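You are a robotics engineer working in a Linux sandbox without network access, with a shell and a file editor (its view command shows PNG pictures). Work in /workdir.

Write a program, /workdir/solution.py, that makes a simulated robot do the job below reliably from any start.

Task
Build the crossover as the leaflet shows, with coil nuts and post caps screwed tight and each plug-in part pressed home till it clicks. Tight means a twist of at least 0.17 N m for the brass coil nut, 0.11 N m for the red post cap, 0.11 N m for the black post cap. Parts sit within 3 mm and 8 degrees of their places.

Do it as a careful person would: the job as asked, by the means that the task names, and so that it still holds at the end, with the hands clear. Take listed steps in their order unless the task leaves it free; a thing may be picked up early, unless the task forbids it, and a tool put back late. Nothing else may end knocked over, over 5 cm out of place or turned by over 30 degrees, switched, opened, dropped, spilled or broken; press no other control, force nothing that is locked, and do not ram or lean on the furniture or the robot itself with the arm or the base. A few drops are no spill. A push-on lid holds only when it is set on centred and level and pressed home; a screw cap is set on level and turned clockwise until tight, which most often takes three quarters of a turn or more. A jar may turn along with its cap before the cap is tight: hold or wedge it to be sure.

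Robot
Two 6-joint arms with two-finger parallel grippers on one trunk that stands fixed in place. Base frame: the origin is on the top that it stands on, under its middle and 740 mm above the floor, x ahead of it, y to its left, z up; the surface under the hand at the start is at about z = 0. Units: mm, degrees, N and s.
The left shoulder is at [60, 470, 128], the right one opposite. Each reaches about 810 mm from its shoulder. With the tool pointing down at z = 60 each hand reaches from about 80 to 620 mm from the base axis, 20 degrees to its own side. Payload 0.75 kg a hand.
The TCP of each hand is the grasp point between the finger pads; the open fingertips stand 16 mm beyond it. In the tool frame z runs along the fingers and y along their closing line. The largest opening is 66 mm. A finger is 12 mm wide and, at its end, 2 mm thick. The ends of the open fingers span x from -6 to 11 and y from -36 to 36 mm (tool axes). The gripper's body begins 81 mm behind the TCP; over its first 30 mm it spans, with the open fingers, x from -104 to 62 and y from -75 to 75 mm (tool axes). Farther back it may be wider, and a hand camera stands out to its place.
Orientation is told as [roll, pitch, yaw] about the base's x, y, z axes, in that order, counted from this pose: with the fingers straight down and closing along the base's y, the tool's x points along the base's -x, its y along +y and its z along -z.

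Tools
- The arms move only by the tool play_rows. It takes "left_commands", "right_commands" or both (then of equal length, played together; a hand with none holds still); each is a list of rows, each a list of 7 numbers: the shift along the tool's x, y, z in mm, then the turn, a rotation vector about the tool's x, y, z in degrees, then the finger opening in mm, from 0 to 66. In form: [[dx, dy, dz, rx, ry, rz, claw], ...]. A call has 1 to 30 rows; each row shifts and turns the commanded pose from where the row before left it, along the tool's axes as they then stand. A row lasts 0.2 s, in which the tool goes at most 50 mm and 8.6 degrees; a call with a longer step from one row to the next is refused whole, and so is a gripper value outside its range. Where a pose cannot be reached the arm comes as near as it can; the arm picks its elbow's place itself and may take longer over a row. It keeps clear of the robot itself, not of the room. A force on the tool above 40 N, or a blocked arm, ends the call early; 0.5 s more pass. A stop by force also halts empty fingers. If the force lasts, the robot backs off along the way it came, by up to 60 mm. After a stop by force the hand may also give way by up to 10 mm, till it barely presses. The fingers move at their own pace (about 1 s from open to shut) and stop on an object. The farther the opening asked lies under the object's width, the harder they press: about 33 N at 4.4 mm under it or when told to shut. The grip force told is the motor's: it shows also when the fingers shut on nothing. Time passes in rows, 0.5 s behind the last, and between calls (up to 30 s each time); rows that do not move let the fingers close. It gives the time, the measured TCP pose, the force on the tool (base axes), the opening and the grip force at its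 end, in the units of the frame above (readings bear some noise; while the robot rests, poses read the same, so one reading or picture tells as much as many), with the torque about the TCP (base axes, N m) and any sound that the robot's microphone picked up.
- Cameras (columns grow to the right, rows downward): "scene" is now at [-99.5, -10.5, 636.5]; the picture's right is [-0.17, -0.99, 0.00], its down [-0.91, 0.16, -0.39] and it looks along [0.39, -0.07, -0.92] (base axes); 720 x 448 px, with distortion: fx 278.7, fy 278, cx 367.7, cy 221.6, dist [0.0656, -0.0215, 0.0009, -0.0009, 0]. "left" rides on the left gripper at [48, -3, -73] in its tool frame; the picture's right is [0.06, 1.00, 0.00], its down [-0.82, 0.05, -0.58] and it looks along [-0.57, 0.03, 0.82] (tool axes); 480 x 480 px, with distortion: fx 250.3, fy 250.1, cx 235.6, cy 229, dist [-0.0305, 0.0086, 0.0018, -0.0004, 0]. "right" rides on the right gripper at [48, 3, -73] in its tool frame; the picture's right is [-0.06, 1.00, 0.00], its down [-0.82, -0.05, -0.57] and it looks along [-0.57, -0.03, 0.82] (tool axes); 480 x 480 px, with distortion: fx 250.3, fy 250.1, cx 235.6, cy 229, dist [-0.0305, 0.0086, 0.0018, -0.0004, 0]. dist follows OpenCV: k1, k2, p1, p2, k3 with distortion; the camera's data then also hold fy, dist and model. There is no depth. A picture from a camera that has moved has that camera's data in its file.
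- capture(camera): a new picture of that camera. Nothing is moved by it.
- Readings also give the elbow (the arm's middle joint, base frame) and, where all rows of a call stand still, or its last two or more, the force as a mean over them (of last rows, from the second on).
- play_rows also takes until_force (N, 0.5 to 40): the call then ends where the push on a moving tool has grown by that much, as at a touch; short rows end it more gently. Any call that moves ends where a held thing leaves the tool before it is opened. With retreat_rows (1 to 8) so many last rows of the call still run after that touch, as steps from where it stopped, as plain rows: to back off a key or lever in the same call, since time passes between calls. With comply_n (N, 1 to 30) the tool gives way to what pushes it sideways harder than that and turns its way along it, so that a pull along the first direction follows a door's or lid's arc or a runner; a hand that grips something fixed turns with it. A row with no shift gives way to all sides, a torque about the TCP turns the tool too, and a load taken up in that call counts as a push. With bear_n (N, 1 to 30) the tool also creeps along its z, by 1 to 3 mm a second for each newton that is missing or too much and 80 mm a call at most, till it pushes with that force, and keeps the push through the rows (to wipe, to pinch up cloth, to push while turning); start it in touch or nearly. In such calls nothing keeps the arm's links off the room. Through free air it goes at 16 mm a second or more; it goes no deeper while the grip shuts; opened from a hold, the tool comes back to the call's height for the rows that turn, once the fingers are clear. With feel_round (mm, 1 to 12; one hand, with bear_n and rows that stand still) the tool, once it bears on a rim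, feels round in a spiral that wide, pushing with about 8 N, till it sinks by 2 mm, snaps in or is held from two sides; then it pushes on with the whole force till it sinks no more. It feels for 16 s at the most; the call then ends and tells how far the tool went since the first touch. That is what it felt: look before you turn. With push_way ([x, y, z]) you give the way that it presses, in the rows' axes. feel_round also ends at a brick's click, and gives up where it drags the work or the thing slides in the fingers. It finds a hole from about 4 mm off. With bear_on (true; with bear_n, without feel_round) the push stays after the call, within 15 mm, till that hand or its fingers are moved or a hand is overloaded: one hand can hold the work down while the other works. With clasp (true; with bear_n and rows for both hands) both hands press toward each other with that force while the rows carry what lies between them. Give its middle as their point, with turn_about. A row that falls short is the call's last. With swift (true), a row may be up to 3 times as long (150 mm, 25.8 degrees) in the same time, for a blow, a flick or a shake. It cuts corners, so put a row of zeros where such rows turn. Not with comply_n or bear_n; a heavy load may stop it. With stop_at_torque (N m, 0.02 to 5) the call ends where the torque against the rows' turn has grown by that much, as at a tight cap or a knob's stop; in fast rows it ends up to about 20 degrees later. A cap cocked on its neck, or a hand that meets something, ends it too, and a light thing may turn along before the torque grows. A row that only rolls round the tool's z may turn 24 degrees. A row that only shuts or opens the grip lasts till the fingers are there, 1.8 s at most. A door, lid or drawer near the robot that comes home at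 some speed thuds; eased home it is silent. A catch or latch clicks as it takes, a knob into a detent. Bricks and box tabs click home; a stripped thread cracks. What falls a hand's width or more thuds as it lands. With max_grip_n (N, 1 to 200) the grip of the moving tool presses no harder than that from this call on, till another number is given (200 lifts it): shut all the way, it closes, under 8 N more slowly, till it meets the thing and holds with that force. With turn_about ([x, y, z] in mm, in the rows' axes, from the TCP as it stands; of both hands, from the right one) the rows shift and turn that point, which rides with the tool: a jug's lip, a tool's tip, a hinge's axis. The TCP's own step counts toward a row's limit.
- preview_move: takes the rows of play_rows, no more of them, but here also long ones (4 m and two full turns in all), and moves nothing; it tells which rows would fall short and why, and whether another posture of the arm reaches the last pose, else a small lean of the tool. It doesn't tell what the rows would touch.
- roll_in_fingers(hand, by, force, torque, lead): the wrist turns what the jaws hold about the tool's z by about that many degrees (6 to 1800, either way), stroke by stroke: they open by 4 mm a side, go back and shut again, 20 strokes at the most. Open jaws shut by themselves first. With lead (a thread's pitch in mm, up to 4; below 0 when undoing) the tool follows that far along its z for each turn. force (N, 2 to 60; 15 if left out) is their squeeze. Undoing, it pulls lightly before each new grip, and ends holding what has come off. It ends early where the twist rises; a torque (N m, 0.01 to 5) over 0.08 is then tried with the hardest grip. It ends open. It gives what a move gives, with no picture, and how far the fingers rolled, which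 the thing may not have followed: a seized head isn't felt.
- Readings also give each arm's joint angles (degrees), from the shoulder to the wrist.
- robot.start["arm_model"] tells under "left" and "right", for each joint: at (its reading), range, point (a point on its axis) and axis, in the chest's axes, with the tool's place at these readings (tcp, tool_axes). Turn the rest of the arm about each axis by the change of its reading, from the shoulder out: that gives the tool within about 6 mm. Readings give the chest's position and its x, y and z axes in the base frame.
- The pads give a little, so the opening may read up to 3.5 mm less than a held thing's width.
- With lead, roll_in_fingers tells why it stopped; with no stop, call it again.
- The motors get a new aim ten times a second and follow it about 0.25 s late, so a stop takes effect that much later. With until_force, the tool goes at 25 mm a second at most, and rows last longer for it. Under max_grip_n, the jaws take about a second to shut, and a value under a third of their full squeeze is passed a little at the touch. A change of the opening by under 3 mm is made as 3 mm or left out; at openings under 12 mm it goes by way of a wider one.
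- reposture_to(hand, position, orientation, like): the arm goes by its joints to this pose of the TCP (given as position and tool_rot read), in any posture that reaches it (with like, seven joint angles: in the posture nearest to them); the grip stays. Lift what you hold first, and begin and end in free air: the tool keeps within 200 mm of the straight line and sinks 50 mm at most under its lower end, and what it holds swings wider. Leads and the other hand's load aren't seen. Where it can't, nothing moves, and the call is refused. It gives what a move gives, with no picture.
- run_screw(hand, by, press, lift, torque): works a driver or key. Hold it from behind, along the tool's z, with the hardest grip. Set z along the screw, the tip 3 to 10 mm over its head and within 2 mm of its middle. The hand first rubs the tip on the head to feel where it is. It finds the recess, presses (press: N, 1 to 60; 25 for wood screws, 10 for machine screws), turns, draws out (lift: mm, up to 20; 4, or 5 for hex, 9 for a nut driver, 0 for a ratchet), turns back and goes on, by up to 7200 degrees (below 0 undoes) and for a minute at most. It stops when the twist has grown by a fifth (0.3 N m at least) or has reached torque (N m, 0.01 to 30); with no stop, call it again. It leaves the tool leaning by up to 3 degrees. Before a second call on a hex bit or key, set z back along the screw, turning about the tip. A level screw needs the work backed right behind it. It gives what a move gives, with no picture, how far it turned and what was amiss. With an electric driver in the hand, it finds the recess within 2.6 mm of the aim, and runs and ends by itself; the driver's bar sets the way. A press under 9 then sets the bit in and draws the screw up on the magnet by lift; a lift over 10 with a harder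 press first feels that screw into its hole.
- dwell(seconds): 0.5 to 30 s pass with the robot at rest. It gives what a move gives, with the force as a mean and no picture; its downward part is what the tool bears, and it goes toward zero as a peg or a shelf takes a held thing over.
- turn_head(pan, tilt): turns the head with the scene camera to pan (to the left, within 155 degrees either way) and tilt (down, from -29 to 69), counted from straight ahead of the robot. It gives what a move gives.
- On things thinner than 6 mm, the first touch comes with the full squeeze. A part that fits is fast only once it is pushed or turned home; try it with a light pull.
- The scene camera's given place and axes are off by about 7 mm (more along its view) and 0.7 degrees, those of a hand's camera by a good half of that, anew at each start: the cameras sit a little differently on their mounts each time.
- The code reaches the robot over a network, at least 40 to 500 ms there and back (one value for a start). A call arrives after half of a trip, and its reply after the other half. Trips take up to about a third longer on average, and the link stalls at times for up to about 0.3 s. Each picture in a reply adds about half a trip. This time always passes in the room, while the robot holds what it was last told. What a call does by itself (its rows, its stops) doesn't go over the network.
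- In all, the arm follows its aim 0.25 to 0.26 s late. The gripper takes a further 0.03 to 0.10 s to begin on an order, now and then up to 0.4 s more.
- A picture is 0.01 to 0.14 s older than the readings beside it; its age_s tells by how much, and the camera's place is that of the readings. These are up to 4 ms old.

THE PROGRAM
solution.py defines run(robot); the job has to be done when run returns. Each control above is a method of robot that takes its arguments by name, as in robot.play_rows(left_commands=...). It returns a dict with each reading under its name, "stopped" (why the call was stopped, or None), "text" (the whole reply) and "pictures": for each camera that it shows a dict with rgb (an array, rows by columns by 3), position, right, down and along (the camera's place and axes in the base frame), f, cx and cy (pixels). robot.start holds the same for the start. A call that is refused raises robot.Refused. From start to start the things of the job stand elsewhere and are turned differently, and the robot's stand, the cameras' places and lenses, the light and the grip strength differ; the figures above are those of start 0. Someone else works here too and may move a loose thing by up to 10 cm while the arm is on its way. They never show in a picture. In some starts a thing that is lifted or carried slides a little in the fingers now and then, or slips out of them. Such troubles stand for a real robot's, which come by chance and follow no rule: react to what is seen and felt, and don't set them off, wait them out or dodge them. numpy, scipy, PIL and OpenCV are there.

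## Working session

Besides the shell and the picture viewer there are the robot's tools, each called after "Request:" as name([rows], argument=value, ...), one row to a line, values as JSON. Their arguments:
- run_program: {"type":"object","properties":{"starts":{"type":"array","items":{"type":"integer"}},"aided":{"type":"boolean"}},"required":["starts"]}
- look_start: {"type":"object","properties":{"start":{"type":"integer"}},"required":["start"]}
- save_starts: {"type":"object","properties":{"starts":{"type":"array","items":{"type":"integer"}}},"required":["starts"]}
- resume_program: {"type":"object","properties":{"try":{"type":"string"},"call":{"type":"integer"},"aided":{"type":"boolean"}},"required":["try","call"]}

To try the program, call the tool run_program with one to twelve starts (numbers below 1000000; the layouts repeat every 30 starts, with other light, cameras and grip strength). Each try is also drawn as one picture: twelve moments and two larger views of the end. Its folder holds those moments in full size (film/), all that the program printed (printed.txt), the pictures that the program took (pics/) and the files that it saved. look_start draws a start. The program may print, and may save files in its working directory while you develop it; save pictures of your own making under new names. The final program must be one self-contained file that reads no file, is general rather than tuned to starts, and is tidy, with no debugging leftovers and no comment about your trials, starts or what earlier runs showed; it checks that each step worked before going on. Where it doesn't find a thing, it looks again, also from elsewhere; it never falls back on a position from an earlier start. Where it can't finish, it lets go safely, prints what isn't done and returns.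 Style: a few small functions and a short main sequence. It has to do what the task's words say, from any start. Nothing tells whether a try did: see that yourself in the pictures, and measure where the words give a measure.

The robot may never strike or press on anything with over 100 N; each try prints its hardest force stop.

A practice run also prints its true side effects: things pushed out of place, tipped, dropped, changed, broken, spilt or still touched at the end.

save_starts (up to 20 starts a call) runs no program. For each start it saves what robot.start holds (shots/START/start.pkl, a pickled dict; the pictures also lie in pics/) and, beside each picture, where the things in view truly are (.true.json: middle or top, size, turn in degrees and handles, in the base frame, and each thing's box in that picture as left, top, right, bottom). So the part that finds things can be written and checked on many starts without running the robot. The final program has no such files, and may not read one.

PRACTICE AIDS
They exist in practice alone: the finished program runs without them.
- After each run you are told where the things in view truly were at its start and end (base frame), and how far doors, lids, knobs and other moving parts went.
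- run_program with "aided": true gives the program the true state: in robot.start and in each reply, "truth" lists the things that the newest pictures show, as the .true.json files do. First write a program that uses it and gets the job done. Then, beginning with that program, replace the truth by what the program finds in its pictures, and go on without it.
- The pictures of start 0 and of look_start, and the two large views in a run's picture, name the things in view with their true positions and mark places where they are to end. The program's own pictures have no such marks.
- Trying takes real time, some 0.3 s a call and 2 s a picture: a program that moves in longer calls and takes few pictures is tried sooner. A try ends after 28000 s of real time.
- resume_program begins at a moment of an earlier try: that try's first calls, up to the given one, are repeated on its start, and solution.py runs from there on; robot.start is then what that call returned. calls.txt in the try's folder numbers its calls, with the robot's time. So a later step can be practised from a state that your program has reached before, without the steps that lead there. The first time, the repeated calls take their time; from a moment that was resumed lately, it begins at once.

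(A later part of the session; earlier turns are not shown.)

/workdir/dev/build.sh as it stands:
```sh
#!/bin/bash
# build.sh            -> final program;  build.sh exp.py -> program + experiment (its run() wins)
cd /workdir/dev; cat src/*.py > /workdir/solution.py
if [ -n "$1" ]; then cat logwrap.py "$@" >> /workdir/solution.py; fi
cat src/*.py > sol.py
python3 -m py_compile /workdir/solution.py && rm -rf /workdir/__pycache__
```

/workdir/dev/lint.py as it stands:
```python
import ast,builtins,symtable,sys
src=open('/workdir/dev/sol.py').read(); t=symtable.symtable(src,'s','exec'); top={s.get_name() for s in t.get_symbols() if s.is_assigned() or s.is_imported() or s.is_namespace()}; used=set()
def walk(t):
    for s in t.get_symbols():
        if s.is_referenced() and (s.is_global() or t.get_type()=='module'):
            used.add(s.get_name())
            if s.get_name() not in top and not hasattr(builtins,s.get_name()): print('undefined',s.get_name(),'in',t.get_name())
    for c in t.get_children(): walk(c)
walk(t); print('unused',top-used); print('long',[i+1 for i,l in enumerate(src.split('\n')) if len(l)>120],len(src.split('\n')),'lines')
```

```bash
cd /workdir/dev; ./build.sh xnone.py; cat logwrap.py; cat xnone.py; python3 lint.py
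```

```text
import pickle, time, functools, traceback, sys
np.set_printoptions(precision=2, suppress=True, linewidth=200)
LOG = []; STAGE=['']; CUR=[None]; ARMS=[]; BENCH=None; TOWORLD=np.eye(4); LAST={}
class Spy:
    def __init__(self, robot):
        self._r = robot; self.start = robot.start; self.Refused = robot.Refused; self.last_truth = robot.start.get("truth"); self.n = 0
    def __getattr__(self, name):
        f = getattr(self._r, name)
        def g(**k):
            r = f(**k); self.n += 1
            if r.get("truth"): self.last_truth = r["truth"]
            if name != "capture":
                LOG.append(dict(kind=name, n=self.n, args=k, stage='/'.join(STAGE[2:]), reply={a: b for a, b in r.items() if a not in ("pictures", "truth", "text")}))
                x=[l for l in r["text"].split("\n") if l and not l.startswith(("clock", "left_", "right_", "chest", "head", "left joints", "right joints"))]
                if r['stopped'] or x: print(f'[{self.n}]      ** {STAGE[-1]}',x)
            return r
        return g
def savelog(): pickle.dump(LOG, open("log.pkl", "wb"))
def nowtruth(name=None): return [t for t in ROBOT.last_truth or [] if name is None or t['name']==name]
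def tfr(t,part):
    c=apply(TOWORLD,t['centre']); z=np.mean(t['foot_top_z'])-part.height/2+(6 if part.kind=='plug' else 0)
    return pose((c[0],c[1],z),(0,0,t['yaw']%180 if part.kind=='plug' else 0))
def vs_truth(part,frame):
    T=nowtruth(part.name)
    if not T or frame is None: return ''
    t=min(T,key=lambda t:norm(tfr(t,part)[:3,3]-frame[:3,3])); f=tfr(t,part); d=frame[:3,3]-f[:3,3]
    return 'err %s'%np.round(d,1)+(' yaw %.0f'%(untwist(frame)[5]-untwist(f)[5]) if part.kind=='plug' else '')+' tilt %s'%t.get('tilt')
def fmt(x):
    if isinstance(x,np.ndarray) and x.shape==(4,4): return str(np.round(untwist(x),1))
    if isinstance(x,Part): return x.name+'/'+x.spot
    if isinstance(x,Fit): return 'fit %.2f %.2f '%(x.share,x.whole)+fmt(x.frame)
    if isinstance(x,Arm): return x.side[0]
    if isinstance(x,(Bench,View)): return ''
    if isinstance(x,tuple): return ' '.join(map(fmt,x))
    return str(np.round(x,1)) if isinstance(x,(np.ndarray,float)) else str(x)
def traced(f,show=True):
    @functools.wraps(f)
    def g(*a,**k):
        STAGE.append(f.__name__)
        for x in a:
            if isinstance(x,Part): CUR[0]=x
        try:
            if f.__name__=='install': mark(a[1].spot+a[1].kind)
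            r=f(*a,**k)
            if show: print(f'[{ROBOT.n}]',' '*len(STAGE),f.__name__,*[fmt(x) for x in a if isinstance(x,(Arm,Part))],'->',fmt(r),*([fmt(a[1].held)] if f.__name__=='grasp' else []))
            return r
        finally: STAGE.pop()
    return g
_look=Arm.look
def look_logged(self):
    v=_look(self)
    LOG.append(dict(kind='view',side=self.side,view={k:x for k,x in v.__dict__.items() if k not in('rgb','open')},tag='/'.join(STAGE[2:]),clock=self.reading['clock'],truth=ROBOT.last_truth,mount=self.mount,
        part=tuple(CUR[0] or ()),n=ROBOT.n,board=BENCH.board if BENCH and hasattr(BENCH,'board') else None,held=self.held))
    for t in nowtruth():
        if 'tilt' not in t or t['name']=='brass coil nut' or (CUR[0] and t['name']==CUR[0].name and self.get('grip_force')>5): LAST.pop(t['name'],None); continue
        o=LAST.get(t['name'])
        if o and (norm(np.subtract(o['centre'],t['centre']))>2.5 or abs(o['tilt']-t['tilt'])>3): print('      !! MOVED',t['name'],o['centre'],'->',t['centre'],'yaw',o['yaw'],t['yaw'],'tilt',t['tilt'],STAGE[2:])
        LAST[t['name']]=t
    return v
Arm.look=look_logged
_fit_part=fit_part
def fit_part(view,part,starts,*a):
    f=_fit_part(view,part,starts,*a); x=''
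    if STAGE[-1]=='sight' and len(starts)==1: x='stay'
    elif STAGE[-1]=='sight':
        arm=[m for m in ARMS if m.opening==0][0]; x='slide '+fmt(inv(arm.held)@centred(inv(view.tool)@f.frame))+' held '+vs_truth(part,view.tool@arm.held)+' gap %.1f'%view.gap
    else: x=vs_truth(part,f.frame)
    print(f'[{ROBOT.n}]          {STAGE[-1]} whole %.2f'%f.whole,x); LOG.append(dict(kind='fit',stage=STAGE[-1],part=tuple(part),fit=tuple(f),n=ROBOT.n)); return f
_press=Arm.press
def press_logged(self,goal,force,**o):
    r=_press(self,goal,force,**o); print(f'[{ROBOT.n}]        press {force} off',self.pose()[:3,3]-goal[:3,3],'F',self.get('contact_force')); return r
Arm.press=press_logged
_roll=Arm.roll
def roll_logged(self,angle,rate,*a,**o):
    w=self.wound(); r=_roll(self,angle,rate,*a,**o)
    if self.get('grip_force')>5: print(f'[{ROBOT.n}]        roll {self.wound()-w:.0f} to {self.wound():.0f} p',apply(inv(BENCH.board),self.pose()[:3,3])-spot(CUR[0].spot,CUR[0].grasp),'Mz',self.get('moment')[2],'gap',self.get('finger_gap'),self.get('grip_force'))
    return r
Arm.roll=roll_logged
def mark(tag):
    LOG.append(dict(kind='mark',tag=tag,n=ROBOT.n,arms=[{k:(v.copy() if hasattr(v,'copy') else v) for k,v in a.__dict__.items() if k not in('robot','reading')} for a in ARMS[:2]],world=(BENCH.board,TOWORLD),
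        bench={k:v for k,v in BENCH.__dict__.items() if k not in('left','right')},
        readings=[{k:v for k,v in a.reading.items() if k not in('pictures','truth')} for a in ARMS[:2]])); print('MARK',tag,ROBOT.n,'t=%.0f'%max(a.reading['clock'] for a in ARMS))
def restore(run,tag):
    global TOWORLD,BENCH
    m=[e for e in pickle.load(open(f'/workdir/runs/{run}/log.pkl','rb')) if e['kind']=='mark' and e['tag']==tag][0]
    BENCH=Bench.__new__(Bench); BENCH.__dict__.update(m['bench']); TOWORLD=m['world'][1]; ROBOT.n=m['n']
    for d,r in zip(m['arms'],m['readings']):
        a=Arm.__new__(Arm); a.__dict__.update(d); a.robot=ROBOT; a.reading=r; ARMS.append(a)
    BENCH.left,BENCH.right=ARMS; return BENCH
_bench=Bench.__init__
def bench_logged(self,left,right):
    global BENCH,TOWORLD
    ARMS[:]=left,right; BENCH=self; _bench(self,left,right)
    tb=nowtruth('crossover board') or [t for t in ROBOT.start.get('truth') or [] if t['name']=='crossover board']
    if tb: TOWORLD=self.board@inv(pose((*tb[0]['centre'][:2],BOARD_TOP),(0,0,-90)))
    LOG.append(dict(kind='world',toworld=TOWORLD,board=self.board)); print('board',self.board[:3,3],[a.offsets for a in ARMS])
Bench.__init__=bench_logged
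_see=Bench.see_board
def see_logged(self,view):
    b=self.board; f=fit_outline(view, lambda _: PRINT, self.board, (3, 3, .5, .2, .2, 1)); t=nowtruth('crossover board'); d=untwist(inv(b)@f.frame)[[0,1,2,5]]
    if f.share<.55 or norm(d)>1.2: print('          board %.2f %.2f'%(f.share,f.whole),'moved',d,'vs truth',f.frame[:2,3]-apply(TOWORLD,t[0]['centre'])[:2] if t else '')
    _see(self,view)
Bench.see_board=see_logged
TRACE=['search','grasp','engage','set_down','tighten','install','height_on_spot','calibrate','free_hands','slip_in']
QUIET=['carry','sight','regrip','screw_home','click_home','slide_home','let_go','travel','refit','pick','withdraw','inspect']
def begin(robot):
    global ROBOT
    ROBOT=Spy(robot)
    for n in TRACE: globals()[n]=traced(globals()[n])
    for n in QUIET: globals()[n]=traced(globals()[n],False)
    for k in FASTEN: FASTEN[k]=globals()[FASTEN[k].__name__]
    return ROBOT
_run=run
def run(robot):
    try: _run(begin(robot))
    except BaseException: traceback.print_exc(file=sys.stdout)
    finally: savelog(); print('\n'*3000)

unused {'run'}
long [772, 967] 968 lines
```

Request:
run_program(starts=[4,45,38,33,52,35], aided=true)

```text
start 4: the program ran to its end; ended at 1679 s after 828 calls; force stops 0; side effects: none; picture: runs/028_start4/film.png
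truly, at the start (base frame, mm): large coil middle [300.0, 327.0, 18.0], turned -90.0 degrees; small coil middle [300.0, 239.0, 15.0], turned -90.0 degrees; brass coil nut middle [228.0, 325.0, 12.0], turned -90.0 degrees; brass coil nut middle [228.0, 245.0, 12.0], turned -90.0 degrees; blue plug-in capacitor middle [299.0, -284.0, 37.0], turned -83.0 degrees; red capacitor middle [176.0, -300.0, 32.0], turned -83.0 degrees; yellow capacitor middle [237.0, -292.0, 27.0], turned -83.0 degrees; white resistor middle [289.0, -205.0, 25.0], turned -83.0 degrees; green resistor middle [166.0, -220.0, 24.0], turned -83.0 degrees; orange fuse middle [227.0, -213.0, 27.0], turned -83.0 degrees; red post cap middle [168.0, 245.0, 15.0], turned -90.0 degrees; black post cap middle [168.0, 325.0, 15.0], turned -90.0 degrees; crossover leaflet middle [501.0, 2.0, 133.0], turned -91.0 degrees; crossover board middle [240.0, 25.0, 29.0], turned -90.0 degrees; blue parts tray middle [240.0, 285.0, 7.0], turned -90.0 degrees; grey parts tray middle [232.0, -252.0, 10.0], turned -83.0 degrees
truly, at the end (base frame, mm): large coil middle [275.0, 114.0, 35.0], turned -90.0 degrees; small coil middle [275.0, -66.0, 32.0], turned -90.0 degrees; brass coil nut middle [275.0, 113.0, 54.0], turned -107.0 degrees; brass coil nut middle [276.0, -65.0, 48.0], turned -59.0 degrees; blue plug-in capacitor middle [291.0, 47.0, 40.0], turned -90.0 degrees; red capacitor middle [291.0, -5.0, 36.0], turned -90.0 degrees; yellow capacitor middle [239.0, 47.0, 30.0], turned -90.0 degrees; white resistor middle [239.0, -5.0, 28.0], turned -90.0 degrees; green resistor middle [187.0, -5.0, 27.0], turned -90.0 degrees; orange fuse middle [188.0, -65.0, 30.0], turned -90.0 degrees; red post cap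 middle [187.0, 130.0, 40.0], turned -90.0 degrees; black post cap middle [187.0, 73.0, 40.0], turned -90.0 degrees; grey parts tray middle [233.0, -252.0, 10.0], turned -83.0 degrees; blue parts tray middle [240.0, 285.0, 7.0], turned -90.0 degrees; red grille cloth middle [336.0, 507.0, 21.0], its own corners [[353.0, 596.0, 1.0], [417.0, 500.0, 1.0], [237.0, 453.0, 1.0], [267.0, 501.0, 37.0]], 23% lying open; crossover board middle [239.0, 25.0, 29.0], turned -90.0 degrees

start 45: the program ran to its end; ended at 1624 s after 954 calls; force stops 0; side effects: none; picture: runs/028_start45/film.png
truly, at the start (base frame, mm): large coil middle [317.0, 331.0, 18.0], turned -93.0 degrees; small coil middle [312.0, 243.0, 15.0], turned -93.0 degrees; brass coil nut middle [245.0, 333.0, 12.0], turned -93.0 degrees; brass coil nut middle [240.0, 253.0, 12.0], turned -93.0 degrees; blue plug-in capacitor middle [282.0, -315.0, 37.0], turned -98.0 degrees; red capacitor middle [159.0, -298.0, 32.0], turned -98.0 degrees; yellow capacitor middle [220.0, -306.0, 27.0], turned -98.0 degrees; white resistor middle [293.0, -236.0, 25.0], turned -98.0 degrees; green resistor middle [170.0, -219.0, 24.0], turned -98.0 degrees; orange fuse middle [231.0, -227.0, 27.0], turned -98.0 degrees; red post cap middle [181.0, 257.0, 15.0], turned -93.0 degrees; black post cap middle [185.0, 337.0, 15.0], turned -93.0 degrees; crossover leaflet middle [499.0, 47.0, 133.0], turned -87.0 degrees; crossover board middle [240.0, 25.0, 29.0], turned -90.0 degrees; blue parts tray middle [255.0, 293.0, 7.0], turned -93.0 degrees; grey parts tray middle [226.0, -267.0, 10.0], turned -98.0 degrees
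truly, at the end (base frame, mm): large coil middle [275.0, 114.0, 35.0], turned -94.0 degrees; small coil middle [274.0, -65.0, 32.0], turned -94.0 degrees; brass coil nut middle [275.0, 113.0, 54.0], turned -113.0 degrees; brass coil nut middle [275.0, -65.0, 48.0], turned -123.0 degrees; blue plug-in capacitor middle [291.0, 47.0, 40.0], turned -90.0 degrees; red capacitor middle [291.0, -5.0, 35.0], turned -90.0 degrees; yellow capacitor middle [239.0, 47.0, 30.0], turned -90.0 degrees; white resistor middle [239.0, -5.0, 28.0], turned -90.0 degrees; green resistor middle [187.0, -5.0, 27.0], turned -90.0 degrees; orange fuse middle [187.0, -65.0, 30.0], turned -90.0 degrees; red post cap middle [187.0, 131.0, 40.0], turned -94.0 degrees; black post cap middle [187.0, 74.0, 40.0], turned -94.0 degrees; blue parts tray middle [255.0, 293.0, 7.0], turned -93.0 degrees; grey parts tray middle [226.0, -267.0, 10.0], turned -98.0 degrees; red grille cloth middle [336.0, 507.0, 21.0], its own corners [[353.0, 596.0, 1.0], [417.0, 500.0, 1.0], [237.0, 453.0, 1.0], [267.0, 501.0, 37.0]], 23% lying open; crossover board middle [239.0, 26.0, 29.0], turned -90.0 degrees

start 38: the program ran to its end; ended at 1651 s after 976 calls; force stops 0; side effects: none; picture: runs/028_start38/film.png
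truly, at the start (base frame, mm): large coil middle [396.0, 289.0, 18.0], turned -83.0 degrees; small coil middle [407.0, 202.0, 15.0], turned -83.0 degrees; brass coil nut middle [325.0, 278.0, 12.0], turned -83.0 degrees; brass coil nut middle [334.0, 199.0, 12.0], turned -83.0 degrees; blue plug-in capacitor middle [398.0, -323.0, 37.0], turned -84.0 degrees; red capacitor middle [275.0, -337.0, 32.0], turned -84.0 degrees; yellow capacitor middle [336.0, -330.0, 27.0], turned -84.0 degrees; white resistor middle [389.0, -244.0, 25.0], turned -84.0 degrees; green resistor middle [266.0, -258.0, 24.0], turned -84.0 degrees; orange fuse middle [328.0, -251.0, 27.0], turned -84.0 degrees; red post cap middle [275.0, 192.0, 15.0], turned -83.0 degrees; black post cap middle [265.0, 271.0, 15.0], turned -83.0 degrees; grey parts tray middle [332.0, -291.0, 10.0], turned -84.0 degrees; crossover board middle [340.0, -25.0, 29.0], turned -90.0 degrees; blue parts tray middle [342.0, 240.0, 7.0], turned -83.0 degrees; crossover leaflet middle [604.0, -35.0, 133.0], turned -87.0 degrees
truly, at the end (base frame, mm): large coil middle [376.0, 64.0, 35.0], turned -83.0 degrees; small coil middle [375.0, -115.0, 32.0], turned -82.0 degrees; brass coil nut middle [375.0, 64.0, 54.0], turned -96.0 degrees; brass coil nut middle [375.0, -114.0, 48.0], turned -91.0 degrees; blue plug-in capacitor middle [391.0, -3.0, 40.0], turned -90.0 degrees; red capacitor middle [391.0, -55.0, 35.0], turned -90.0 degrees; yellow capacitor middle [339.0, -3.0, 30.0], turned -90.0 degrees; white resistor middle [339.0, -55.0, 28.0], turned -90.0 degrees; green resistor middle [287.0, -54.0, 38.0], turned -90.0 degrees; orange fuse middle [326.0, -251.0, 27.0], turned -84.0 degrees; red post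 cap middle [287.0, 80.0, 40.0], turned -83.0 degrees; black post cap middle [287.0, 23.0, 40.0], turned 134.0 degrees; grey parts tray middle [331.0, -291.0, 10.0], turned -84.0 degrees; blue parts tray middle [342.0, 240.0, 7.0], turned -83.0 degrees; red grille cloth middle [436.0, 457.0, 21.0], its own corners [[453.0, 546.0, 1.0], [517.0, 450.0, 1.0], [337.0, 403.0, 1.0], [367.0, 451.0, 37.0]], 23% lying open; crossover board middle [339.0, -25.0, 29.0], turned -90.0 degrees

start 33: the program ran to its end; ended at 1251 s after 651 calls; force stops 0; side effects: none; picture: runs/028_start33/film.png
truly, at the start (base frame, mm): large coil middle [324.0, 270.0, 18.0], turned -96.0 degrees; small coil middle [316.0, 183.0, 15.0], turned -96.0 degrees; brass coil nut middle [253.0, 275.0, 12.0], turned -96.0 degrees; brass coil nut middle [245.0, 196.0, 12.0], turned -96.0 degrees; blue plug-in capacitor middle [302.0, -316.0, 37.0], turned -87.0 degrees; red capacitor middle [178.0, -322.0, 32.0], turned -87.0 degrees; yellow capacitor middle [240.0, -319.0, 27.0], turned -87.0 degrees; white resistor middle [298.0, -236.0, 25.0], turned -87.0 degrees; green resistor middle [174.0, -242.0, 24.0], turned -87.0 degrees; orange fuse middle [236.0, -239.0, 27.0], turned -87.0 degrees; red post cap middle [185.0, 202.0, 15.0], turned -96.0 degrees; black post cap middle [193.0, 281.0, 15.0], turned -96.0 degrees; crossover leaflet middle [509.0, -77.0, 133.0], turned -91.0 degrees; grey parts tray middle [238.0, -279.0, 10.0], turned -87.0 degrees; crossover board middle [240.0, -25.0, 29.0], turned -90.0 degrees; blue parts tray middle [261.0, 234.0, 7.0], turned -96.0 degrees
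truly, at the end (base frame, mm): large coil middle [275.0, 64.0, 35.0], turned -96.0 degrees; small coil middle [274.0, -116.0, 32.0], turned -96.0 degrees; brass coil nut middle [276.0, 63.0, 54.0], turned -113.0 degrees; brass coil nut middle [275.0, -115.0, 48.0], turned -133.0 degrees; blue plug-in capacitor middle [291.0, -3.0, 40.0], turned -90.0 degrees; red capacitor middle [291.0, -55.0, 35.0], turned -90.0 degrees; yellow capacitor middle [239.0, -3.0, 30.0], turned -90.0 degrees; white resistor middle [239.0, -55.0, 28.0], turned -90.0 degrees; green resistor middle [187.0, -55.0, 27.0], turned -90.0 degrees; orange fuse middle [187.0, -115.0, 30.0], turned -90.0 degrees; red post cap middle [188.0, 81.0, 40.0], turned -113.0 degrees; black post cap middle [187.0, 24.0, 40.0], turned -96.0 degrees; grey parts tray middle [240.0, -278.0, 10.0], turned -87.0 degrees; blue parts tray middle [261.0, 234.0, 7.0], turned -96.0 degrees; red grille cloth middle [336.0, 457.0, 21.0], its own corners [[353.0, 546.0, 1.0], [417.0, 449.0, 1.0], [237.0, 403.0, 1.0], [268.0, 451.0, 37.0]], 23% lying open; crossover board middle [239.0, -25.0, 29.0], turned -90.0 degrees

start 52: the program ran to its end; ended at 1936 s after 1079 calls; force stops 0; side effects: none; picture: runs/028_start52/film.png
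truly, at the start (base frame, mm): large coil middle [350.0, 227.0, 18.0], turned -90.0 degrees; small coil middle [350.0, 139.0, 15.0], turned -90.0 degrees; brass coil nut middle [278.0, 225.0, 12.0], turned -90.0 degrees; brass coil nut middle [278.0, 145.0, 12.0], turned -90.0 degrees; blue plug-in capacitor middle [345.0, -388.0, 37.0], turned -92.0 degrees; red capacitor middle [221.0, -384.0, 32.0], turned -92.0 degrees; yellow capacitor middle [283.0, -386.0, 27.0], turned -92.0 degrees; white resistor middle [348.0, -308.0, 25.0], turned -92.0 degrees; green resistor middle [224.0, -304.0, 24.0], turned -92.0 degrees; orange fuse middle [286.0, -306.0, 27.0], turned -92.0 degrees; red post cap middle [218.0, 145.0, 15.0], turned -90.0 degrees; black post cap middle [218.0, 225.0, 15.0], turned -90.0 degrees; blue parts tray middle [290.0, 185.0, 7.0], turned -90.0 degrees; grey parts tray middle [284.0, -346.0, 10.0], turned -92.0 degrees; crossover board middle [290.0, -75.0, 29.0], turned -90.0 degrees; crossover leaflet middle [548.0, -161.0, 133.0], turned -90.0 degrees
truly, at the end (base frame, mm): large coil middle [324.0, 14.0, 35.0], turned -90.0 degrees; small coil middle [324.0, -164.0, 32.0], turned -90.0 degrees; brass coil nut middle [325.0, 14.0, 54.0], turned -57.0 degrees; brass coil nut middle [324.0, -164.0, 48.0], turned -106.0 degrees; blue plug-in capacitor middle [341.0, -52.0, 40.0], turned -90.0 degrees; red capacitor middle [341.0, -104.0, 35.0], turned -90.0 degrees; yellow capacitor middle [289.0, -52.0, 30.0], turned -90.0 degrees; white resistor middle [289.0, -104.0, 28.0], turned -90.0 degrees; green resistor middle [237.0, -104.0, 27.0], turned -90.0 degrees; orange fuse middle [236.0, -164.0, 30.0], turned -90.0 degrees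; red post cap middle [237.0, 31.0, 40.0], turned -170.0 degrees; black post cap middle [237.0, -26.0, 40.0], turned -35.0 degrees; grey parts tray middle [287.0, -345.0, 10.0], turned -91.0 degrees; blue parts tray middle [290.0, 185.0, 7.0], turned -90.0 degrees; red grille cloth middle [386.0, 407.0, 21.0], its own corners [[403.0, 496.0, 1.0], [467.0, 400.0, 1.0], [287.0, 353.0, 1.0], [317.0, 401.0, 37.0]], 23% lying open; crossover board middle [289.0, -74.0, 29.0], turned -90.0 degrees

start 35: the program ran to its end; ended at 1550 s after 846 calls; force stops 0; side effects: none; picture: runs/028_start35/film.png
truly, at the start (base frame, mm): large coil middle [409.0, 330.0, 18.0], turned -92.0 degrees; small coil middle [406.0, 242.0, 15.0], turned -92.0 degrees; brass coil nut middle [337.0, 331.0, 12.0], turned -92.0 degrees; brass coil nut middle [334.0, 251.0, 12.0], turned -92.0 degrees; blue plug-in capacitor middle [396.0, -282.0, 37.0], turned -85.0 degrees; red capacitor middle [272.0, -292.0, 32.0], turned -85.0 degrees; yellow capacitor middle [334.0, -287.0, 27.0], turned -85.0 degrees; white resistor middle [390.0, -202.0, 25.0], turned -85.0 degrees; green resistor middle [266.0, -212.0, 24.0], turned -85.0 degrees; orange fuse middle [328.0, -207.0, 27.0], turned -85.0 degrees; red post cap middle [274.0, 253.0, 15.0], turned -92.0 degrees; black post cap middle [278.0, 333.0, 15.0], turned -92.0 degrees; grey parts tray middle [331.0, -247.0, 10.0], turned -85.0 degrees; crossover board middle [340.0, 25.0, 29.0], turned -90.0 degrees; blue parts tray middle [348.0, 290.0, 7.0], turned -92.0 degrees; crossover leaflet middle [595.0, 43.0, 133.0], turned -94.0 degrees
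truly, at the end (base frame, mm): large coil middle [375.0, 113.0, 35.0], turned -92.0 degrees; small coil middle [375.0, -65.0, 32.0], turned -92.0 degrees; brass coil nut middle [374.0, -65.0, 48.0], turned -113.0 degrees; white resistor middle [339.0, -5.0, 28.0], turned -90.0 degrees; green resistor middle [287.0, -5.0, 27.0], turned -90.0 degrees; orange fuse middle [286.0, -65.0, 29.0], turned -90.0 degrees; red post cap middle [287.0, 130.0, 40.0], turned -92.0 degrees; black post cap middle [287.0, 73.0, 40.0], turned -130.0 degrees; grey parts tray middle [329.0, -248.0, 10.0], turned -86.0 degrees; blue parts tray middle [348.0, 290.0, 7.0], turned -92.0 degrees; red grille cloth middle [436.0, 507.0, 21.0], its own corners [[453.0, 596.0, 1.0], [517.0, 499.0, 1.0], [337.0, 453.0, 1.0], [368.0, 501.0, 37.0]], 23% lying open; crossover board middle [339.0, 25.0, 29.0], turned -90.0 degrees; crossover leaflet middle [595.0, 43.0, 133.0], turned -94.0 degrees
```

```bash
cd /workdir; for s in 4 45 38 33 52 35; do echo == $s; grep -E "went wrong|Stopped|Not done|!!|Traceback|MARK|built" runs/028_start$s/printed.txt | cut -c1-220; done
```

```text
== 4
MARK L1coil 29 t=59
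MARK L2coil 59 t=116
MARK L1thread 113 t=222
MARK L2thread 222 t=440
A step went wrong: the brass coil nut is no longer where it was.
A step went wrong: something is under the right hand.
A step went wrong: something is under the right hand.
A step went wrong: something is under the right hand.
MARK IN+thread 538 t=1072
MARK IN-thread 589 t=1178
MARK C1plug 643 t=1290
MARK C2plug 673 t=1355
MARK C3plug 716 t=1442
MARK R1plug 746 t=1505
MARK R2plug 773 t=1562
MARK F1plug 804 t=1626
The crossover is built.
== 45
MARK L1coil 29 t=48
MARK L2coil 55 t=89
MARK L1thread 105 t=172
MARK L2thread 185 t=315
MARK IN+thread 289 t=501
MARK IN-thread 338 t=586
MARK C1plug 386 t=673
A step went wrong: something is under the right hand.
A step went wrong: the blue plug-in capacitor does not go on to C1.
A step went wrong: something is under the right hand.
MARK C2plug 812 t=1372
MARK C3plug 844 t=1428
MARK R1plug 871 t=1477
MARK R2plug 900 t=1528
MARK F1plug 928 t=1576
The crossover is built.
== 38
MARK L1coil 29 t=48
MARK L2coil 53 t=88
MARK L1thread 102 t=170
MARK L2thread 198 t=334
MARK IN+thread 314 t=534
MARK IN-thread 369 t=632
      !! MOVED black post cap [265.0, 271.0, 15.0] -> [288.0, 203.0, 15.0] yaw -83.0 134.0 tilt 0 ['pick', 'grasp', 'refit']
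A step went wrong: the black post cap is no longer where it was.
MARK C1plug 440 t=751
A step went wrong: something is under the right hand.
MARK C2plug 511 t=878
MARK C3plug 542 t=933
MARK R1plug 579 t=996
MARK R2plug 608 t=1048
A step went wrong: the green resistor is not in the fingers.
A step went wrong: the left hand cannot reach [531. -51.  94.].
A step went wrong: the green resistor is no longer where it was.
A step went wrong: the left hand cannot reach [531. -51.  94.].
A step went wrong: the green resistor was not found.
A step went wrong: the green resistor is no longer where it was.
A step went wrong: the left hand cannot reach [531. -51.  94.].
A step went wrong: the left hand cannot reach [532. -51.  94.].
Not done: green resistor on R2, orange fuse on F1
== 33
MARK L1coil 29 t=54
MARK L2coil 52 t=96
MARK L1thread 104 t=193
MARK L2thread 190 t=363
A step went wrong: stopped in row 7 (right hand): the held thing left the tool; the commanded pose is now the measured one.
MARK IN+thread 368 t=692
MARK IN-thread 421 t=798
MARK C1plug 473 t=904
MARK C2plug 501 t=961
MARK C3plug 539 t=1032
MARK R1plug 568 t=1088
MARK R2plug 593 t=1137
MARK F1plug 619 t=1188
The crossover is built.
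== 52
MARK L1coil 29 t=51
MARK L2coil 54 t=94
MARK L1thread 111 t=194
A step went wrong: stopped in row 8 (left hand): the held thing left the tool; the commanded pose is now the measured one.
A step went wrong: something is under the left hand.
MARK L2thread 260 t=461
MARK IN+thread 358 t=646
MARK IN-thread 418 t=757
MARK C1plug 478 t=869
A step went wrong: the blue plug-in capacitor does not go on to C1.
A step went wrong: the blue plug-in capacitor does not go back into its holes.
MARK C2plug 941 t=1676
MARK C3plug 967 t=1726
MARK R1plug 993 t=1775
MARK R2plug 1017 t=1820
MARK F1plug 1049 t=1879
The crossover is built.
== 35
MARK L1coil 29 t=53
MARK L2coil 58 t=102
MARK L1thread 119 t=210
MARK L2thread 211 t=387
MARK IN+thread 359 t=648
MARK IN-thread 418 t=757
MARK C1plug 477 t=866
A step went wrong: something is under the right hand.
MARK C2plug 561 t=1023
MARK C3plug 593 t=1083
A step went wrong: something is under the right hand.
A step went wrong: something is under the right hand.
MARK R1plug 711 t=1301
A step went wrong: something is under the right hand.
MARK R2plug 789 t=1442
MARK F1plug 825 t=1507
The crossover is built.
```

```bash
cd /workdir; awk '/MARK L2thread/,/MARK IN\+thread/' runs/028_start4/printed.txt | cut -c1-200 | head -220
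```

```text
MARK L2thread 222 t=440
[224]          search whole 0.78 err [ 0.   0.2 -0.3] tilt 0
[224]     search brass coil nut/L2 -> l [228.  236.6   5.    0.    0.   -0. ]
[226]          refit whole 0.84 err [-0.   0.3 -0.3] tilt 0
[228]          refit whole 0.22 err [-82.4 -17.1   0.1] tilt 0
A step went wrong: the brass coil nut is no longer where it was.
[233]     free_hands brass coil nut/L2 -> None
[238]          height_on_spot whole 0.23 err [  -0.4 -177.8   -6.2] tilt 0
[238]      height_on_spot r brass coil nut/L2 -> None
[241]          search whole 0.79 err [ 0.   0.4 -0.3] tilt 0
[241]     search brass coil nut/L2 -> l [311.  246.8   5.    0.    0.   -0. ]
[243]          refit whole 0.83 err [ 0.1  0.2 -0.3] tilt 0
[247]          refit whole 0.81 err [-0.3  1.  -0.4] tilt 0
[251]          refit whole 0.83 err [ 0.4  0.5 -0.6] tilt 0
[252]      grasp l brass coil nut/L2 -> None [ -1.2   0.   18.9   0.  179.7   0. ]
[255]          sight whole 0.45 stay
[255]          sight whole 0.40 slide [-0.5  0.   1.7  0.  -6.   0. ] held err [ 0.2 -0.4 -0. ] tilt 1 gap 23.1
[258]        press 2 off [-1.15 -0.02 -0.95] F [0.3, -0.7, 15.9]
[261]     set_down l brass coil nut/L2 -> None
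[264]          refit whole 0.81 err [-0.6  0.2  1.1] tilt 0
[270]          refit whole 0.76 err [-0.5  0.4  1. ] tilt 0
A step went wrong: something is under the right hand.
[279]     free_hands brass coil nut/L2 -> None
[283]          height_on_spot whole 0.27 err [  47.6 -135.1   20.8] tilt 0
[283]      height_on_spot r brass coil nut/L2 -> None
[286]          search whole 0.29 err [-27.5  14.2 -25.4] tilt 0
[288]          search whole 0.00 
[290]          search whole 0.00 
[292]          search whole 0.00 
[294]          search whole 0.74 err [0.2 1.1 0.2] tilt 0
[294]     search brass coil nut/L2 -> l [228.2  62.5  22.6   0.    0.    0. ]
[296]          refit whole 0.79 err [-0.   0.5  0.4] tilt 0
[299]          refit whole 0.77 err [-0.2  0.5  0.7] tilt 0
[303]          refit whole 0.76 err [-0.1  0.1  0.4] tilt 0
[304]      grasp l brass coil nut/L2 -> None [ -0.4   0.   18.4   0.  180.    0. ]
[307]          sight whole 0.34 stay
[307]          sight whole 0.43 slide [ 0.6  0.  -0.5  0.  -9.9  0. ] held err [-0.1  0.4 -0.3] tilt 1 gap 23.7
[310]        press 2 off [ 0.23 -0.54 -0.18] F [-0.7, -0.6, 12.1]
[313]     set_down l brass coil nut/L2 -> None
[316]          refit whole 0.84 err [-0.4 -0.2  0.8] tilt 0
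[321]          refit whole 0.79 err [-0.4  0.2  0.6] tilt 0
[326]          refit whole 0.75 err [-0.1  0.4  0.3] tilt 0
[327]      grasp r brass coil nut/L2 -> None [  -0.2    0.    17.6   -0.  -180.    -0. ]
[330]          sight whole 0.37 stay
[330]          sight whole 0.43 slide [-1.8  0.   0.6  0.  -2.6  0. ] held err [-1.  -0.3  1.6] tilt 1 gap 23.7
[332]          sight whole 0.42 stay
[332]          sight whole 0.43 slide [-0.3  0.  -2.   0.  -0.6  0. ] held err [-1.   0.4  1.3] tilt 1 gap 23.7
A step went wrong: something is under the right hand.
[336]          sight whole 0.42 stay
[336]          sight whole 0.42 slide [-0.1  0.   0.3  0.  -6.7  0. ] held err [-0.2  0.2  0.9] tilt 1 gap 23.7
[340]        press 2 off [ 0.19 -0.67  0.29] F [2.1, 4.5, 15.7]
[343]      set_down r brass coil nut/L2 -> None
[346]     free_hands brass coil nut/L2 -> None
[350]          height_on_spot whole 0.27 err [  45.8 -135.    21.3] tilt 0
[350]      height_on_spot r brass coil nut/L2 -> None
[353]          search whole 0.24 err [-27.7  13.  -25.5] tilt 0
[355]          search whole 0.00 
[357]          search whole 0.00 
[359]          search whole 0.00 
[361]          search whole 0.76 err [0.5 0.6 0.2] tilt 0
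[361]     search brass coil nut/L2 -> l [230.5  62.   22.6   0.    0.    0. ]
[363]          refit whole 0.82 err [ 0.1 -0.8  0.5] tilt 0
[366]          refit whole 0.84 err [ 0.1 -0.8  0.6] tilt 0
[370]          refit whole 0.81 err [ 0.1 -0.5  0.6] tilt 0
[371]      grasp l brass coil nut/L2 -> None [ -0.4   0.   19.5   0.  179.8   0. ]
[374]          sight whole 0.42 stay
[374]          sight whole 0.45 slide [-0.1  0.  -0.8  0.  -2.4  0. ] held err [-0.2  0.1  0.2] tilt 0 gap 23.1
[377]        press 2 off [-0.87 -0.49 -0.65] F [0.0, -0.9, 10.8]
[380]     set_down l brass coil nut/L2 -> None
[383]          refit whole 0.81 err [-0.9 -0.4  1.1] tilt 0
[389]          refit whole 0.77 err [-0.7 -0.5  0.8] tilt 0
[392]          refit whole 0.72 err [-1.  -0.7  0.3] tilt 0
[393]      grasp r brass coil nut/L2 -> None [   0.8    0.    20.6   -0.  -179.8   -0. ]
[396]          sight whole 0.37 stay
[396]          sight whole 0.43 slide [-0.   0.  -1.   0.  -5.5  0. ] held err [-0.9 -0.3  1.4] tilt 1 gap 23.1
[398]          sight whole 0.38 stay
[398]          sight whole 0.42 slide [-0.2  0.  -0.6  0.  -4.8  0. ] held err [-1.  -0.2  1.4] tilt 0 gap 23.1
A step went wrong: something is under the right hand.
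[402]          sight whole 0.41 stay
[402]          sight whole 0.43 slide [-1.   0.   3.2  0.  -9.9  0. ] held err [-0.9  0.4  0.7] tilt 1 gap 23.1
[406]        press 2 off [-0.59 -0.21 -0.3 ] F [0.1, 1.9, 15.2]
[409]      set_down r brass coil nut/L2 -> None
[412]     free_hands brass coil nut/L2 -> None
[416]          height_on_spot whole 0.26 err [  47.7 -135.    21. ] tilt 0
[416]      height_on_spot r brass coil nut/L2 -> None
[419]          search whole 0.26 err [-14.9  19.5 -25.5] tilt 0
[421]          search whole 0.00 
[423]          search whole 0.00 
[425]          search whole 0.00 
[427]          search whole 0.76 err [0.4 0.5 0.3] tilt 0
[427]     search brass coil nut/L2 -> l [228.3  61.9  22.6   0.    0.    0. ]
[429]          refit whole 0.77 err [0.6 0.3 0.3] tilt 0
[432]          refit whole 0.74 err [ 0.3 -0.1  0.2] tilt 0
[437]          refit whole 0.73 err [ 0.3 -0.7  0.2] tilt 0
[438]      grasp l brass coil nut/L2 -> None [  -0.7    0.    17.9   -0.  -180.    -0. ]
[441]          sight whole 0.39 stay
[441]          sight whole 0.41 slide [-0.5  0.   0.1  0.  -5.8  0. ] held err [ 0.2 -0.7  0.6] tilt 1 gap 23.7
[444]        press 2 off [ 0.68  1.1  -0.78] F [0.4, -1.5, 9.9]
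[447]     set_down l brass coil nut/L2 -> None
[450]          refit whole 0.81 err [-0.8  0.4  1.3] tilt 0
[452]          refit whole 0.73 err [-1.2  0.4  0.9] tilt 0
[458]          refit whole 0.77 err [-0.3  0.5  0.8] tilt 0
[459]      grasp r brass coil nut/L2 -> None [ -0.9   0.   18.1   0.  180.    0. ]
[462]          sight whole 0.32 stay
[462]          sight whole 0.43 slide [-0.1  0.  -1.3  0.  -4.7  0. ] held err [-1.3  0.2  1.7] tilt 1 gap 23.5
[464]          sight whole 0.33 stay
[464]          sight whole 0.39 slide [-0.8  0.  -0.5  0.  -4.8  0. ] held err [-0.9  0.2  1.5] tilt 1 gap 23.5
[469]        press 3 off [-1.03 -0.36  2.66] F [-1.5, -2.4, 11.0]
[471]      slip_in r -> False
[472]          sight whole 0.53 stay
[472]          sight whole 0.57 slide [ 0.2  0.  -0.8  0.   2.8  0. ] held err [-1.3 -0.9  1.6] tilt 0 gap 23.3
[474]        press 3 off [-0.22  0.16  2.25] F [-0.7, -0.7, 12.8]
[474]      slip_in r -> True
[474]     engage r brass coil nut/L2 -> None
[475]        roll 97 to 160 p [-1.68 -0.14 25.87] Mz 0.08 gap 23.1 32.7
[479]          height_on_spot whole 0.68 err [-0.4 -0.4 -0.5] tilt 0
[479]       height_on_spot r brass coil nut/L2 -> 24.8
[484]        roll 320 to 160 p [-0.34  0.09 25.7 ] Mz 0.08 gap 23.5 33.3
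[488]          height_on_spot whole 0.67 err [-0.6 -0.4 -0.7] tilt 0
[488]       height_on_spot r brass coil nut/L2 -> 23.7
[493]        roll 320 to 160 p [-0.24  0.23 23.77] Mz 0.05 gap 23.7 32.8
[497]          height_on_spot whole 0.66 err [-0.5 -0.4  0.1] tilt 0
[497]       height_on_spot r brass coil nut/L2 -> 23.2
[500]        roll 320 to 160 p [ 0.12  0.23 21.74] Mz 0.01 gap 23.7 33.1
[504]          height_on_spot whole 0.68 err [-0.3 -0.3 -0.1] tilt 0
[504]       height_on_spot r brass coil nut/L2 -> 22.1
[506]        roll 320 to 160 p [-0.01 -0.11 21.17] Mz 0.01 gap 23.7 33.2
[510]          height_on_spot whole 0.66 err [-0.5 -0.3 -0.3] tilt 0
[510]       height_on_spot r brass coil nut/L2 -> 21.1
[513]        roll 319 to 159 p [-0.62  0.06 21.59] Mz 0.03 gap 22.9 32.9
[517]          height_on_spot whole 0.65 err [-0.3 -0.4  0.4] tilt 0
[517]       height_on_spot r brass coil nut/L2 -> 20.6
[521]        roll 319 to 160 p [ 0.35 -0.38 20.69] Mz 0.03 gap 22.9 33.2
[525]          height_on_spot whole 0.65 err [-0.4 -0.3  0.5] tilt 0
[525]       height_on_spot r brass coil nut/L2 -> 19.8
[529]      ** screw_home ['stopped in row 16 (right hand): the torque grew by the amount asked; the commanded pose is now the measured one']
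[529]        roll 163 to 3 p [-0.12  0.05 19.99] Mz -0.18 gap 22.9 33.2
[530]        roll 1 to 4 p [-0.12 -0.05 19.99] Mz 0.17 gap 22.9 33.3
[531]        roll 2 to 6 p [-0.13  0.04 19.99] Mz 0.21 gap 22.9 32.6
[532]        roll 3 to 8 p [-0.11  0.06 19.99] Mz 0.21 gap 22.9 32.9
[533]        roll 2 to 11 p [-0.11  0.06 19.99] Mz 0.26 gap 22.9 32.7
[534]        roll 2 to 13 p [-0.1   0.06 19.89] Mz 0.3 gap 22.9 32.2
[535]        roll 3 to 16 p [-0.1   0.06 19.89] Mz 0.36 gap 22.9 33.2
[535]      tighten r brass coil nut/L2 -> True
[538]    install brass coil nut/L2 -> True
MARK IN+thread 538 t=1072
```

```bash
cd /workdir; awk '/MARK C1plug/,/MARK C2plug/' runs/028_start45/printed.txt | cut -c1-200 | head -150
```

```text
MARK C1plug 386 t=673
[389]          search whole 0.64 err [-0.6 -1.2 -0.7] yaw 0 tilt 0
[391]          search whole 0.85 err [-0.9 -0.7 -0.3] yaw -0 tilt 0
[391]     search blue plug-in capacitor/C1 -> r [ 281.4 -317.8   19.     0.     0.    81.5]
[393]          refit whole 0.84 err [-1.1 -0.8  0.4] yaw -1 tilt 0
[395]          refit whole 0.82 err [-1.1 -0.7  0.3] yaw -1 tilt 0
[397]          refit whole 0.83 err [-0.8 -0.4  0. ] yaw -2 tilt 0
[398]      grasp r blue plug-in capacitor/C1 -> None [   0.3    0.    21.9   -0.  -179.7   -0. ]
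[401]          sight whole 0.47 stay
[401]          sight whole 0.54 slide [-0.9  0.   0.2  0.   0.1  0. ] held err [ 1.   1.8 -0.5] yaw -6 tilt 3 gap 19.8
[403]          sight whole 0.57 stay
[403]          sight whole 0.58 slide [-1.1  0.  -0.   0.   0.6  0. ] held err [-0.4  0.9 -0.4] yaw -6 tilt 1 gap 19.8
[406]        press 3 off [-0.12 -0.06  5.39] F [0.4, 0.2, 20.0]
[408]      slip_in r -> False
[409]          sight whole 0.52 stay
[409]          sight whole 0.52 slide [-1.1  0.  -0.   0.   0.8  0. ] held err [0.  0.8 0.1] yaw -6 tilt 1 gap 19.8
[414]        press 3 off [-0.18 -0.78  6.24] F [-1.6, -6.7, 10.9]
[416]      slip_in r -> False
[417]          sight whole 0.49 stay
[417]          sight whole 0.52 slide [-0.8  0.   0.1  0.  -0.1  0. ] held err [-0.7  0.7  0.1] yaw -6 tilt 1 gap 19.8
[422]        press 3 off [-0.03 -0.63  5.17] F [-1.4, -2.8, 11.6]
[424]      slip_in r -> False
[425]          sight whole 0.48 stay
[425]          sight whole 0.50 slide [-1.2  0.   0.   0.   0.5  0. ] held err [-0.2  1.1  0.5] yaw -6 tilt 0 gap 19.8
[434]        press 3 off [-0.56 -1.1   5.97] F [-0.2, -1.9, 14.6]
[436]      slip_in r -> False
[437]          sight whole 0.58 stay
[437]          sight whole 0.58 slide [-0.9  0.   0.   0.   0.5  0. ] held err [-0.4  0.9 -0.6] yaw -6 tilt 0 gap 19.8
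[445]        press 3 off [ 0.03 -0.7   6.04] F [-3.8, -7.0, 11.4]
[447]      slip_in r -> False
[448]          sight whole 0.56 stay
[448]          sight whole 0.57 slide [-1.1  0.   0.   0.   0.7  0. ] held err [ 0.1  0.9 -0.1] yaw -6 tilt 0 gap 19.8
[459]        press 3 off [-0.78  1.27  5.6 ] F [-2.3, -4.2, 8.1]
[461]      slip_in r -> False
[462]          sight whole 0.41 stay
[462]          sight whole 0.52 slide [-1.6  0.   0.   0.   4.1  0. ] held err [-0.5  0.2 -0.2] yaw -6 tilt 4 gap 19.8
[465]        press 3 off [0.69 0.64 5.43] F [1.3, 0.8, 13.6]
[467]      slip_in r -> False
[468]          sight whole 0.39 stay
[468]          sight whole 0.51 slide [-1.4  0.   0.   0.   4.1  0. ] held err [ 0.5  1.  -0.2] yaw -6 tilt 4 gap 19.8
[475]        press 3 off [-0.35 -0.24  6.55] F [1.1, 2.5, 16.3]
[477]      slip_in r -> False
[478]          sight whole 0.49 stay
[478]          sight whole 0.56 slide [-1.7  0.   0.3  0.   2.6  0. ] held err [-0.2  1.1 -0.2] yaw -6 tilt 2 gap 19.8
[487]        press 3 off [ 0.01 -0.87  6.6 ] F [-2.5, -5.7, 10.2]
[489]      slip_in r -> False
[490]          sight whole 0.49 stay
[490]          sight whole 0.57 slide [-1.4  0.   0.   0.   2.5  0. ] held err [-0.4  1.2 -0.1] yaw -6 tilt 2 gap 19.8
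[498]        press 3 off [ 0.5  -0.23  6.24] F [-1.4, -3.7, 13.5]
[500]      slip_in r -> False
[501]          sight whole 0.49 stay
[501]          sight whole 0.51 slide [-1.2  0.   0.1  0.   2.   0. ] held err [-0.4  1.  -0.3] yaw -6 tilt 2 gap 19.8
[512]        press 3 off [0.3  0.61 5.95] F [0.7, 0.5, 12.8]
[514]      slip_in r -> False
[515]          sight whole 0.48 stay
[515]          sight whole 0.50 slide [-1.2  0.   0.1  0.   2.4  0. ] held err [-0.3  1.1 -0.1] yaw -7 tilt 2 gap 19.8
A step went wrong: something is under the right hand.
[521]          sight whole 0.46 stay
[521]          sight whole 0.58 slide [-1.2  0.  -0.1  0.   2.5  0. ] held err [-1.1  0.6 -0.5] yaw -7 tilt 1 gap 19.8
[527]        press 3 off [-0.68  1.17  1.17] F [2.7, 1.9, 8.1]
[527]       slip_in r -> True
[528]        press 2 off [-0.39  1.21  1.28] F [0.5, 1.2, 8.6]
[531]      set_down r blue plug-in capacitor/C1 -> None
[534]     free_hands blue plug-in capacitor/C1 -> None
[538]          search whole 0.51 err [-0.4 -1.3 -0.3] yaw -0 tilt 0
[540]          search whole 0.85 err [-0.7 -0.3 -0.3] yaw -1 tilt 0
[540]     search blue plug-in capacitor/C1 -> r [ 281.6 -317.4   19.     0.     0.    84.5]
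[542]          refit whole 0.80 err [-1.1 -0.6  0.5] yaw 12 tilt 0
[544]          refit whole 0.81 err [-0.6 -0.8  0.5] yaw 18 tilt 0
[549]          refit whole 0.82 err [-1.2  0.2 -0.4] yaw -1 tilt 0
[550]      grasp r blue plug-in capacitor/C1 -> None [  -0.1    0.    22.2   -0.  -180.    -0. ]
[553]          sight whole 0.16 stay
[553]          sight whole 0.53 slide [ -0.7   0.  -11.3   0.    4.3   0. ] held err [ 0.2  0.5 10.4] yaw 19 tilt 2 gap 19.4
[555]          sight whole 0.56 stay
[555]          sight whole 0.56 slide [-0.   0.   0.2  0.  -0.   0. ] held err [-0.5  0.5 -0.4] yaw 18 tilt 1 gap 19.4
[566]        press 3 off [-0.5  -0.62  5.46] F [-0.1, -0.1, 15.8]
[568]      slip_in r -> False
[569]          sight whole 0.56 stay
[569]          sight whole 0.56 slide [-0.3  0.   0.2  0.   0.5  0. ] held err [ 0.1  0.8 -0.7] yaw 19 tilt 0 gap 19.4
[572]        press 3 off [-0.09 -0.26  5.51] F [-0.8, -2.6, 14.6]
[574]      slip_in r -> False
[575]          sight whole 0.54 stay
[575]          sight whole 0.56 slide [-0.3  0.   0.2  0.   0.5  0. ] held err [-0.3  1.  -0.7] yaw 18 tilt 0 gap 19.4
[586]        press 3 off [0.29 0.18 5.97] F [0.3, -1.4, 12.4]
[588]      slip_in r -> False
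[589]          sight whole 0.57 stay
[589]          sight whole 0.57 slide [-0.3  0.   0.2  0.   0.5  0. ] held err [-0.4  1.2 -0.2] yaw 19 tilt 0 gap 19.4
[596]        press 3 off [-0.9  -0.14  5.85] F [-3.1, -7.4, 10.4]
[598]      slip_in r -> False
[599]          sight whole 0.56 stay
[599]          sight whole 0.57 slide [-0.4  0.   0.3  0.   0.6  0. ] held err [-0.4  0.6 -0.6] yaw 19 tilt 0 gap 19.4
[609]        press 3 off [-0.13 -0.65  5.84] F [-1.2, -3.1, 14.2]
[611]      slip_in r -> False
[612]          sight whole 0.52 stay
[612]          sight whole 0.55 slide [-0.3  0.   0.2  0.   0.4  0. ] held err [ 0.   1.  -0.9] yaw 19 tilt 0 gap 19.4
[618]        press 3 off [0.32 0.12 5.57] F [0.8, 0.4, 14.3]
[620]      slip_in r -> False
[621]          sight whole 0.57 stay
[621]          sight whole 0.58 slide [-0.5  0.   0.4  0.   0.6  0. ] held err [-0.   1.1 -0.6] yaw 19 tilt 1 gap 19.4
[632]        press 3 off [ 0.27 -0.32  5.66] F [0.3, -0.3, 15.7]
[634]      slip_in r -> False
[635]          sight whole 0.56 stay
[635]          sight whole 0.56 slide [-0.4  0.   0.2  0.   0.6  0. ] held err [-0.7  0.6 -0.5] yaw 19 tilt 0 gap 19.4
[642]        press 3 off [ 0.13 -0.4   5.63] F [1.3, -0.8, 17.1]
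[644]      slip_in r -> False
[645]          sight whole 0.55 stay
[645]          sight whole 0.56 slide [-0.3  0.   0.3  0.   0.4  0. ] held err [-0.2  0.3 -0.7] yaw 19 tilt 0 gap 19.4
[652]        press 3 off [-0.68  0.17  5.7 ] F [1.1, 3.0, 12.4]
[654]      slip_in r -> False
[655]          sight whole 0.56 stay
[655]          sight whole 0.57 slide [-0.5  0.   0.3  0.   1.   0. ] held err [ 0.3  1.  -0.9] yaw 19 tilt 1 gap 19.4
[660]        press 3 off [0.37 0.1  5.89] F [0.2, -0.6, 16.4]
[662]      slip_in r -> False
[663]          sight whole 0.56 stay
[663]          sight whole 0.57 slide [-0.6  0.   0.5  0.   1.1  0. ] held err [-0.6  0.2 -0.8] yaw 19 tilt 1 gap 19.4
[669]        press 3 off [-0.3  -0.61  5.83] F [0.5, 0.6, 12.7]
[671]      slip_in r -> False
[672]          sight whole 0.55 stay
[672]          sight whole 0.56 slide [-0.4  0.   0.4  0.   0.9  0. ] held err [-0.7  0.3 -1.1] yaw 19 tilt 1 gap 19.4
[675]        press 3 off [-0.1  -1.09  5.89] F [1.0, 1.6, 15.2]
[677]      slip_in r -> False
A step went wrong: the blue plug-in capacitor does not go on to C1.
[681]          sight whole 0.53 stay
[681]          sight whole 0.53 slide [-0.4  0.   0.1  0.   1.   0. ] held err [-0.9  0.7 -0.6] yaw 19 tilt 0 gap 19.4
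[688]        press 3 off [-0.47  0.05 -1.4 ] F [2.8, 0.6, 2.4]
[688]       slip_in r -> True
[689]        press 2 off [-0.51  0.2  -0.19] F [1.4, 0.7, 7.0]
[693]      set_down r blue plug-in capacitor/C1 -> None
[695]     free_hands blue plug-in capacitor/C1 -> None
[699]          search whole 0.52 err [-0.4 -1.6 -0.4] yaw -0 tilt 0
[701]          search whole 0.85 err [-0.9 -0.9 -0.2] yaw -1 tilt 0
[701]     search blue plug-in capacitor/C1 -> r [ 281.3 -318.    19.     0.     0.    82.8]
[703]          refit whole 0.80 err [-0.7 -0.9  0.5] yaw -1 tilt 0
[705]          refit whole 0.77 err [-0.8 -0.8  0.4] yaw 9 tilt 0
[707]          refit whole 0.83 err [-0.6 -0.5 -0.1] yaw -2 tilt 0
[708]      grasp r blue plug-in capacitor/C1 -> None [ -0.8   0.   22.    0.  179.7   0. ]
[711]          sight whole 0.52 stay
[711]          sight whole 0.52 slide [-0.4  0.   0.1  0.   0.3  0. ] held err [ 0.1  1.2 -0. ] yaw 10 tilt 3 gap 19.8
[713]          sight whole 0.53 stay
[713]          sight whole 0.53 slide [-0.1  0.  -0.1  0.   0.1  0. ] held err [-0.7 -0.6 -0.2] yaw 10 tilt 1 gap 19.8
[722]        press 3 off [-0.37 -0.12  6.01] F [0.2, 2.2, 17.3]
[724]      slip_in r -> False
[725]          sight whole 0.46 stay
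[725]          sight whole 0.55 slide [-0.7  0.  -0.   0.   2.7  0. ] held err [-0.3  0.5  0. ] yaw 9 tilt 3 gap 19.8
[736]        press 3 off [-0.02  0.48  6.5 ] F [-0.2, -0.5, 18.4]
[738]      slip_in r -> False
[739]          sight whole 0.44 stay
[739]          sight whole 0.54 slide [-0.6  0.  -0.1  0.   2.5  0. ] held err [-0.4  0.6 -0.2] yaw 10 tilt 3 gap 19.8
[750]        press 3 off [ 0.13 -0.77  6.63] F [0.7, 2.0, 13.7]
[752]      slip_in r -> False
```

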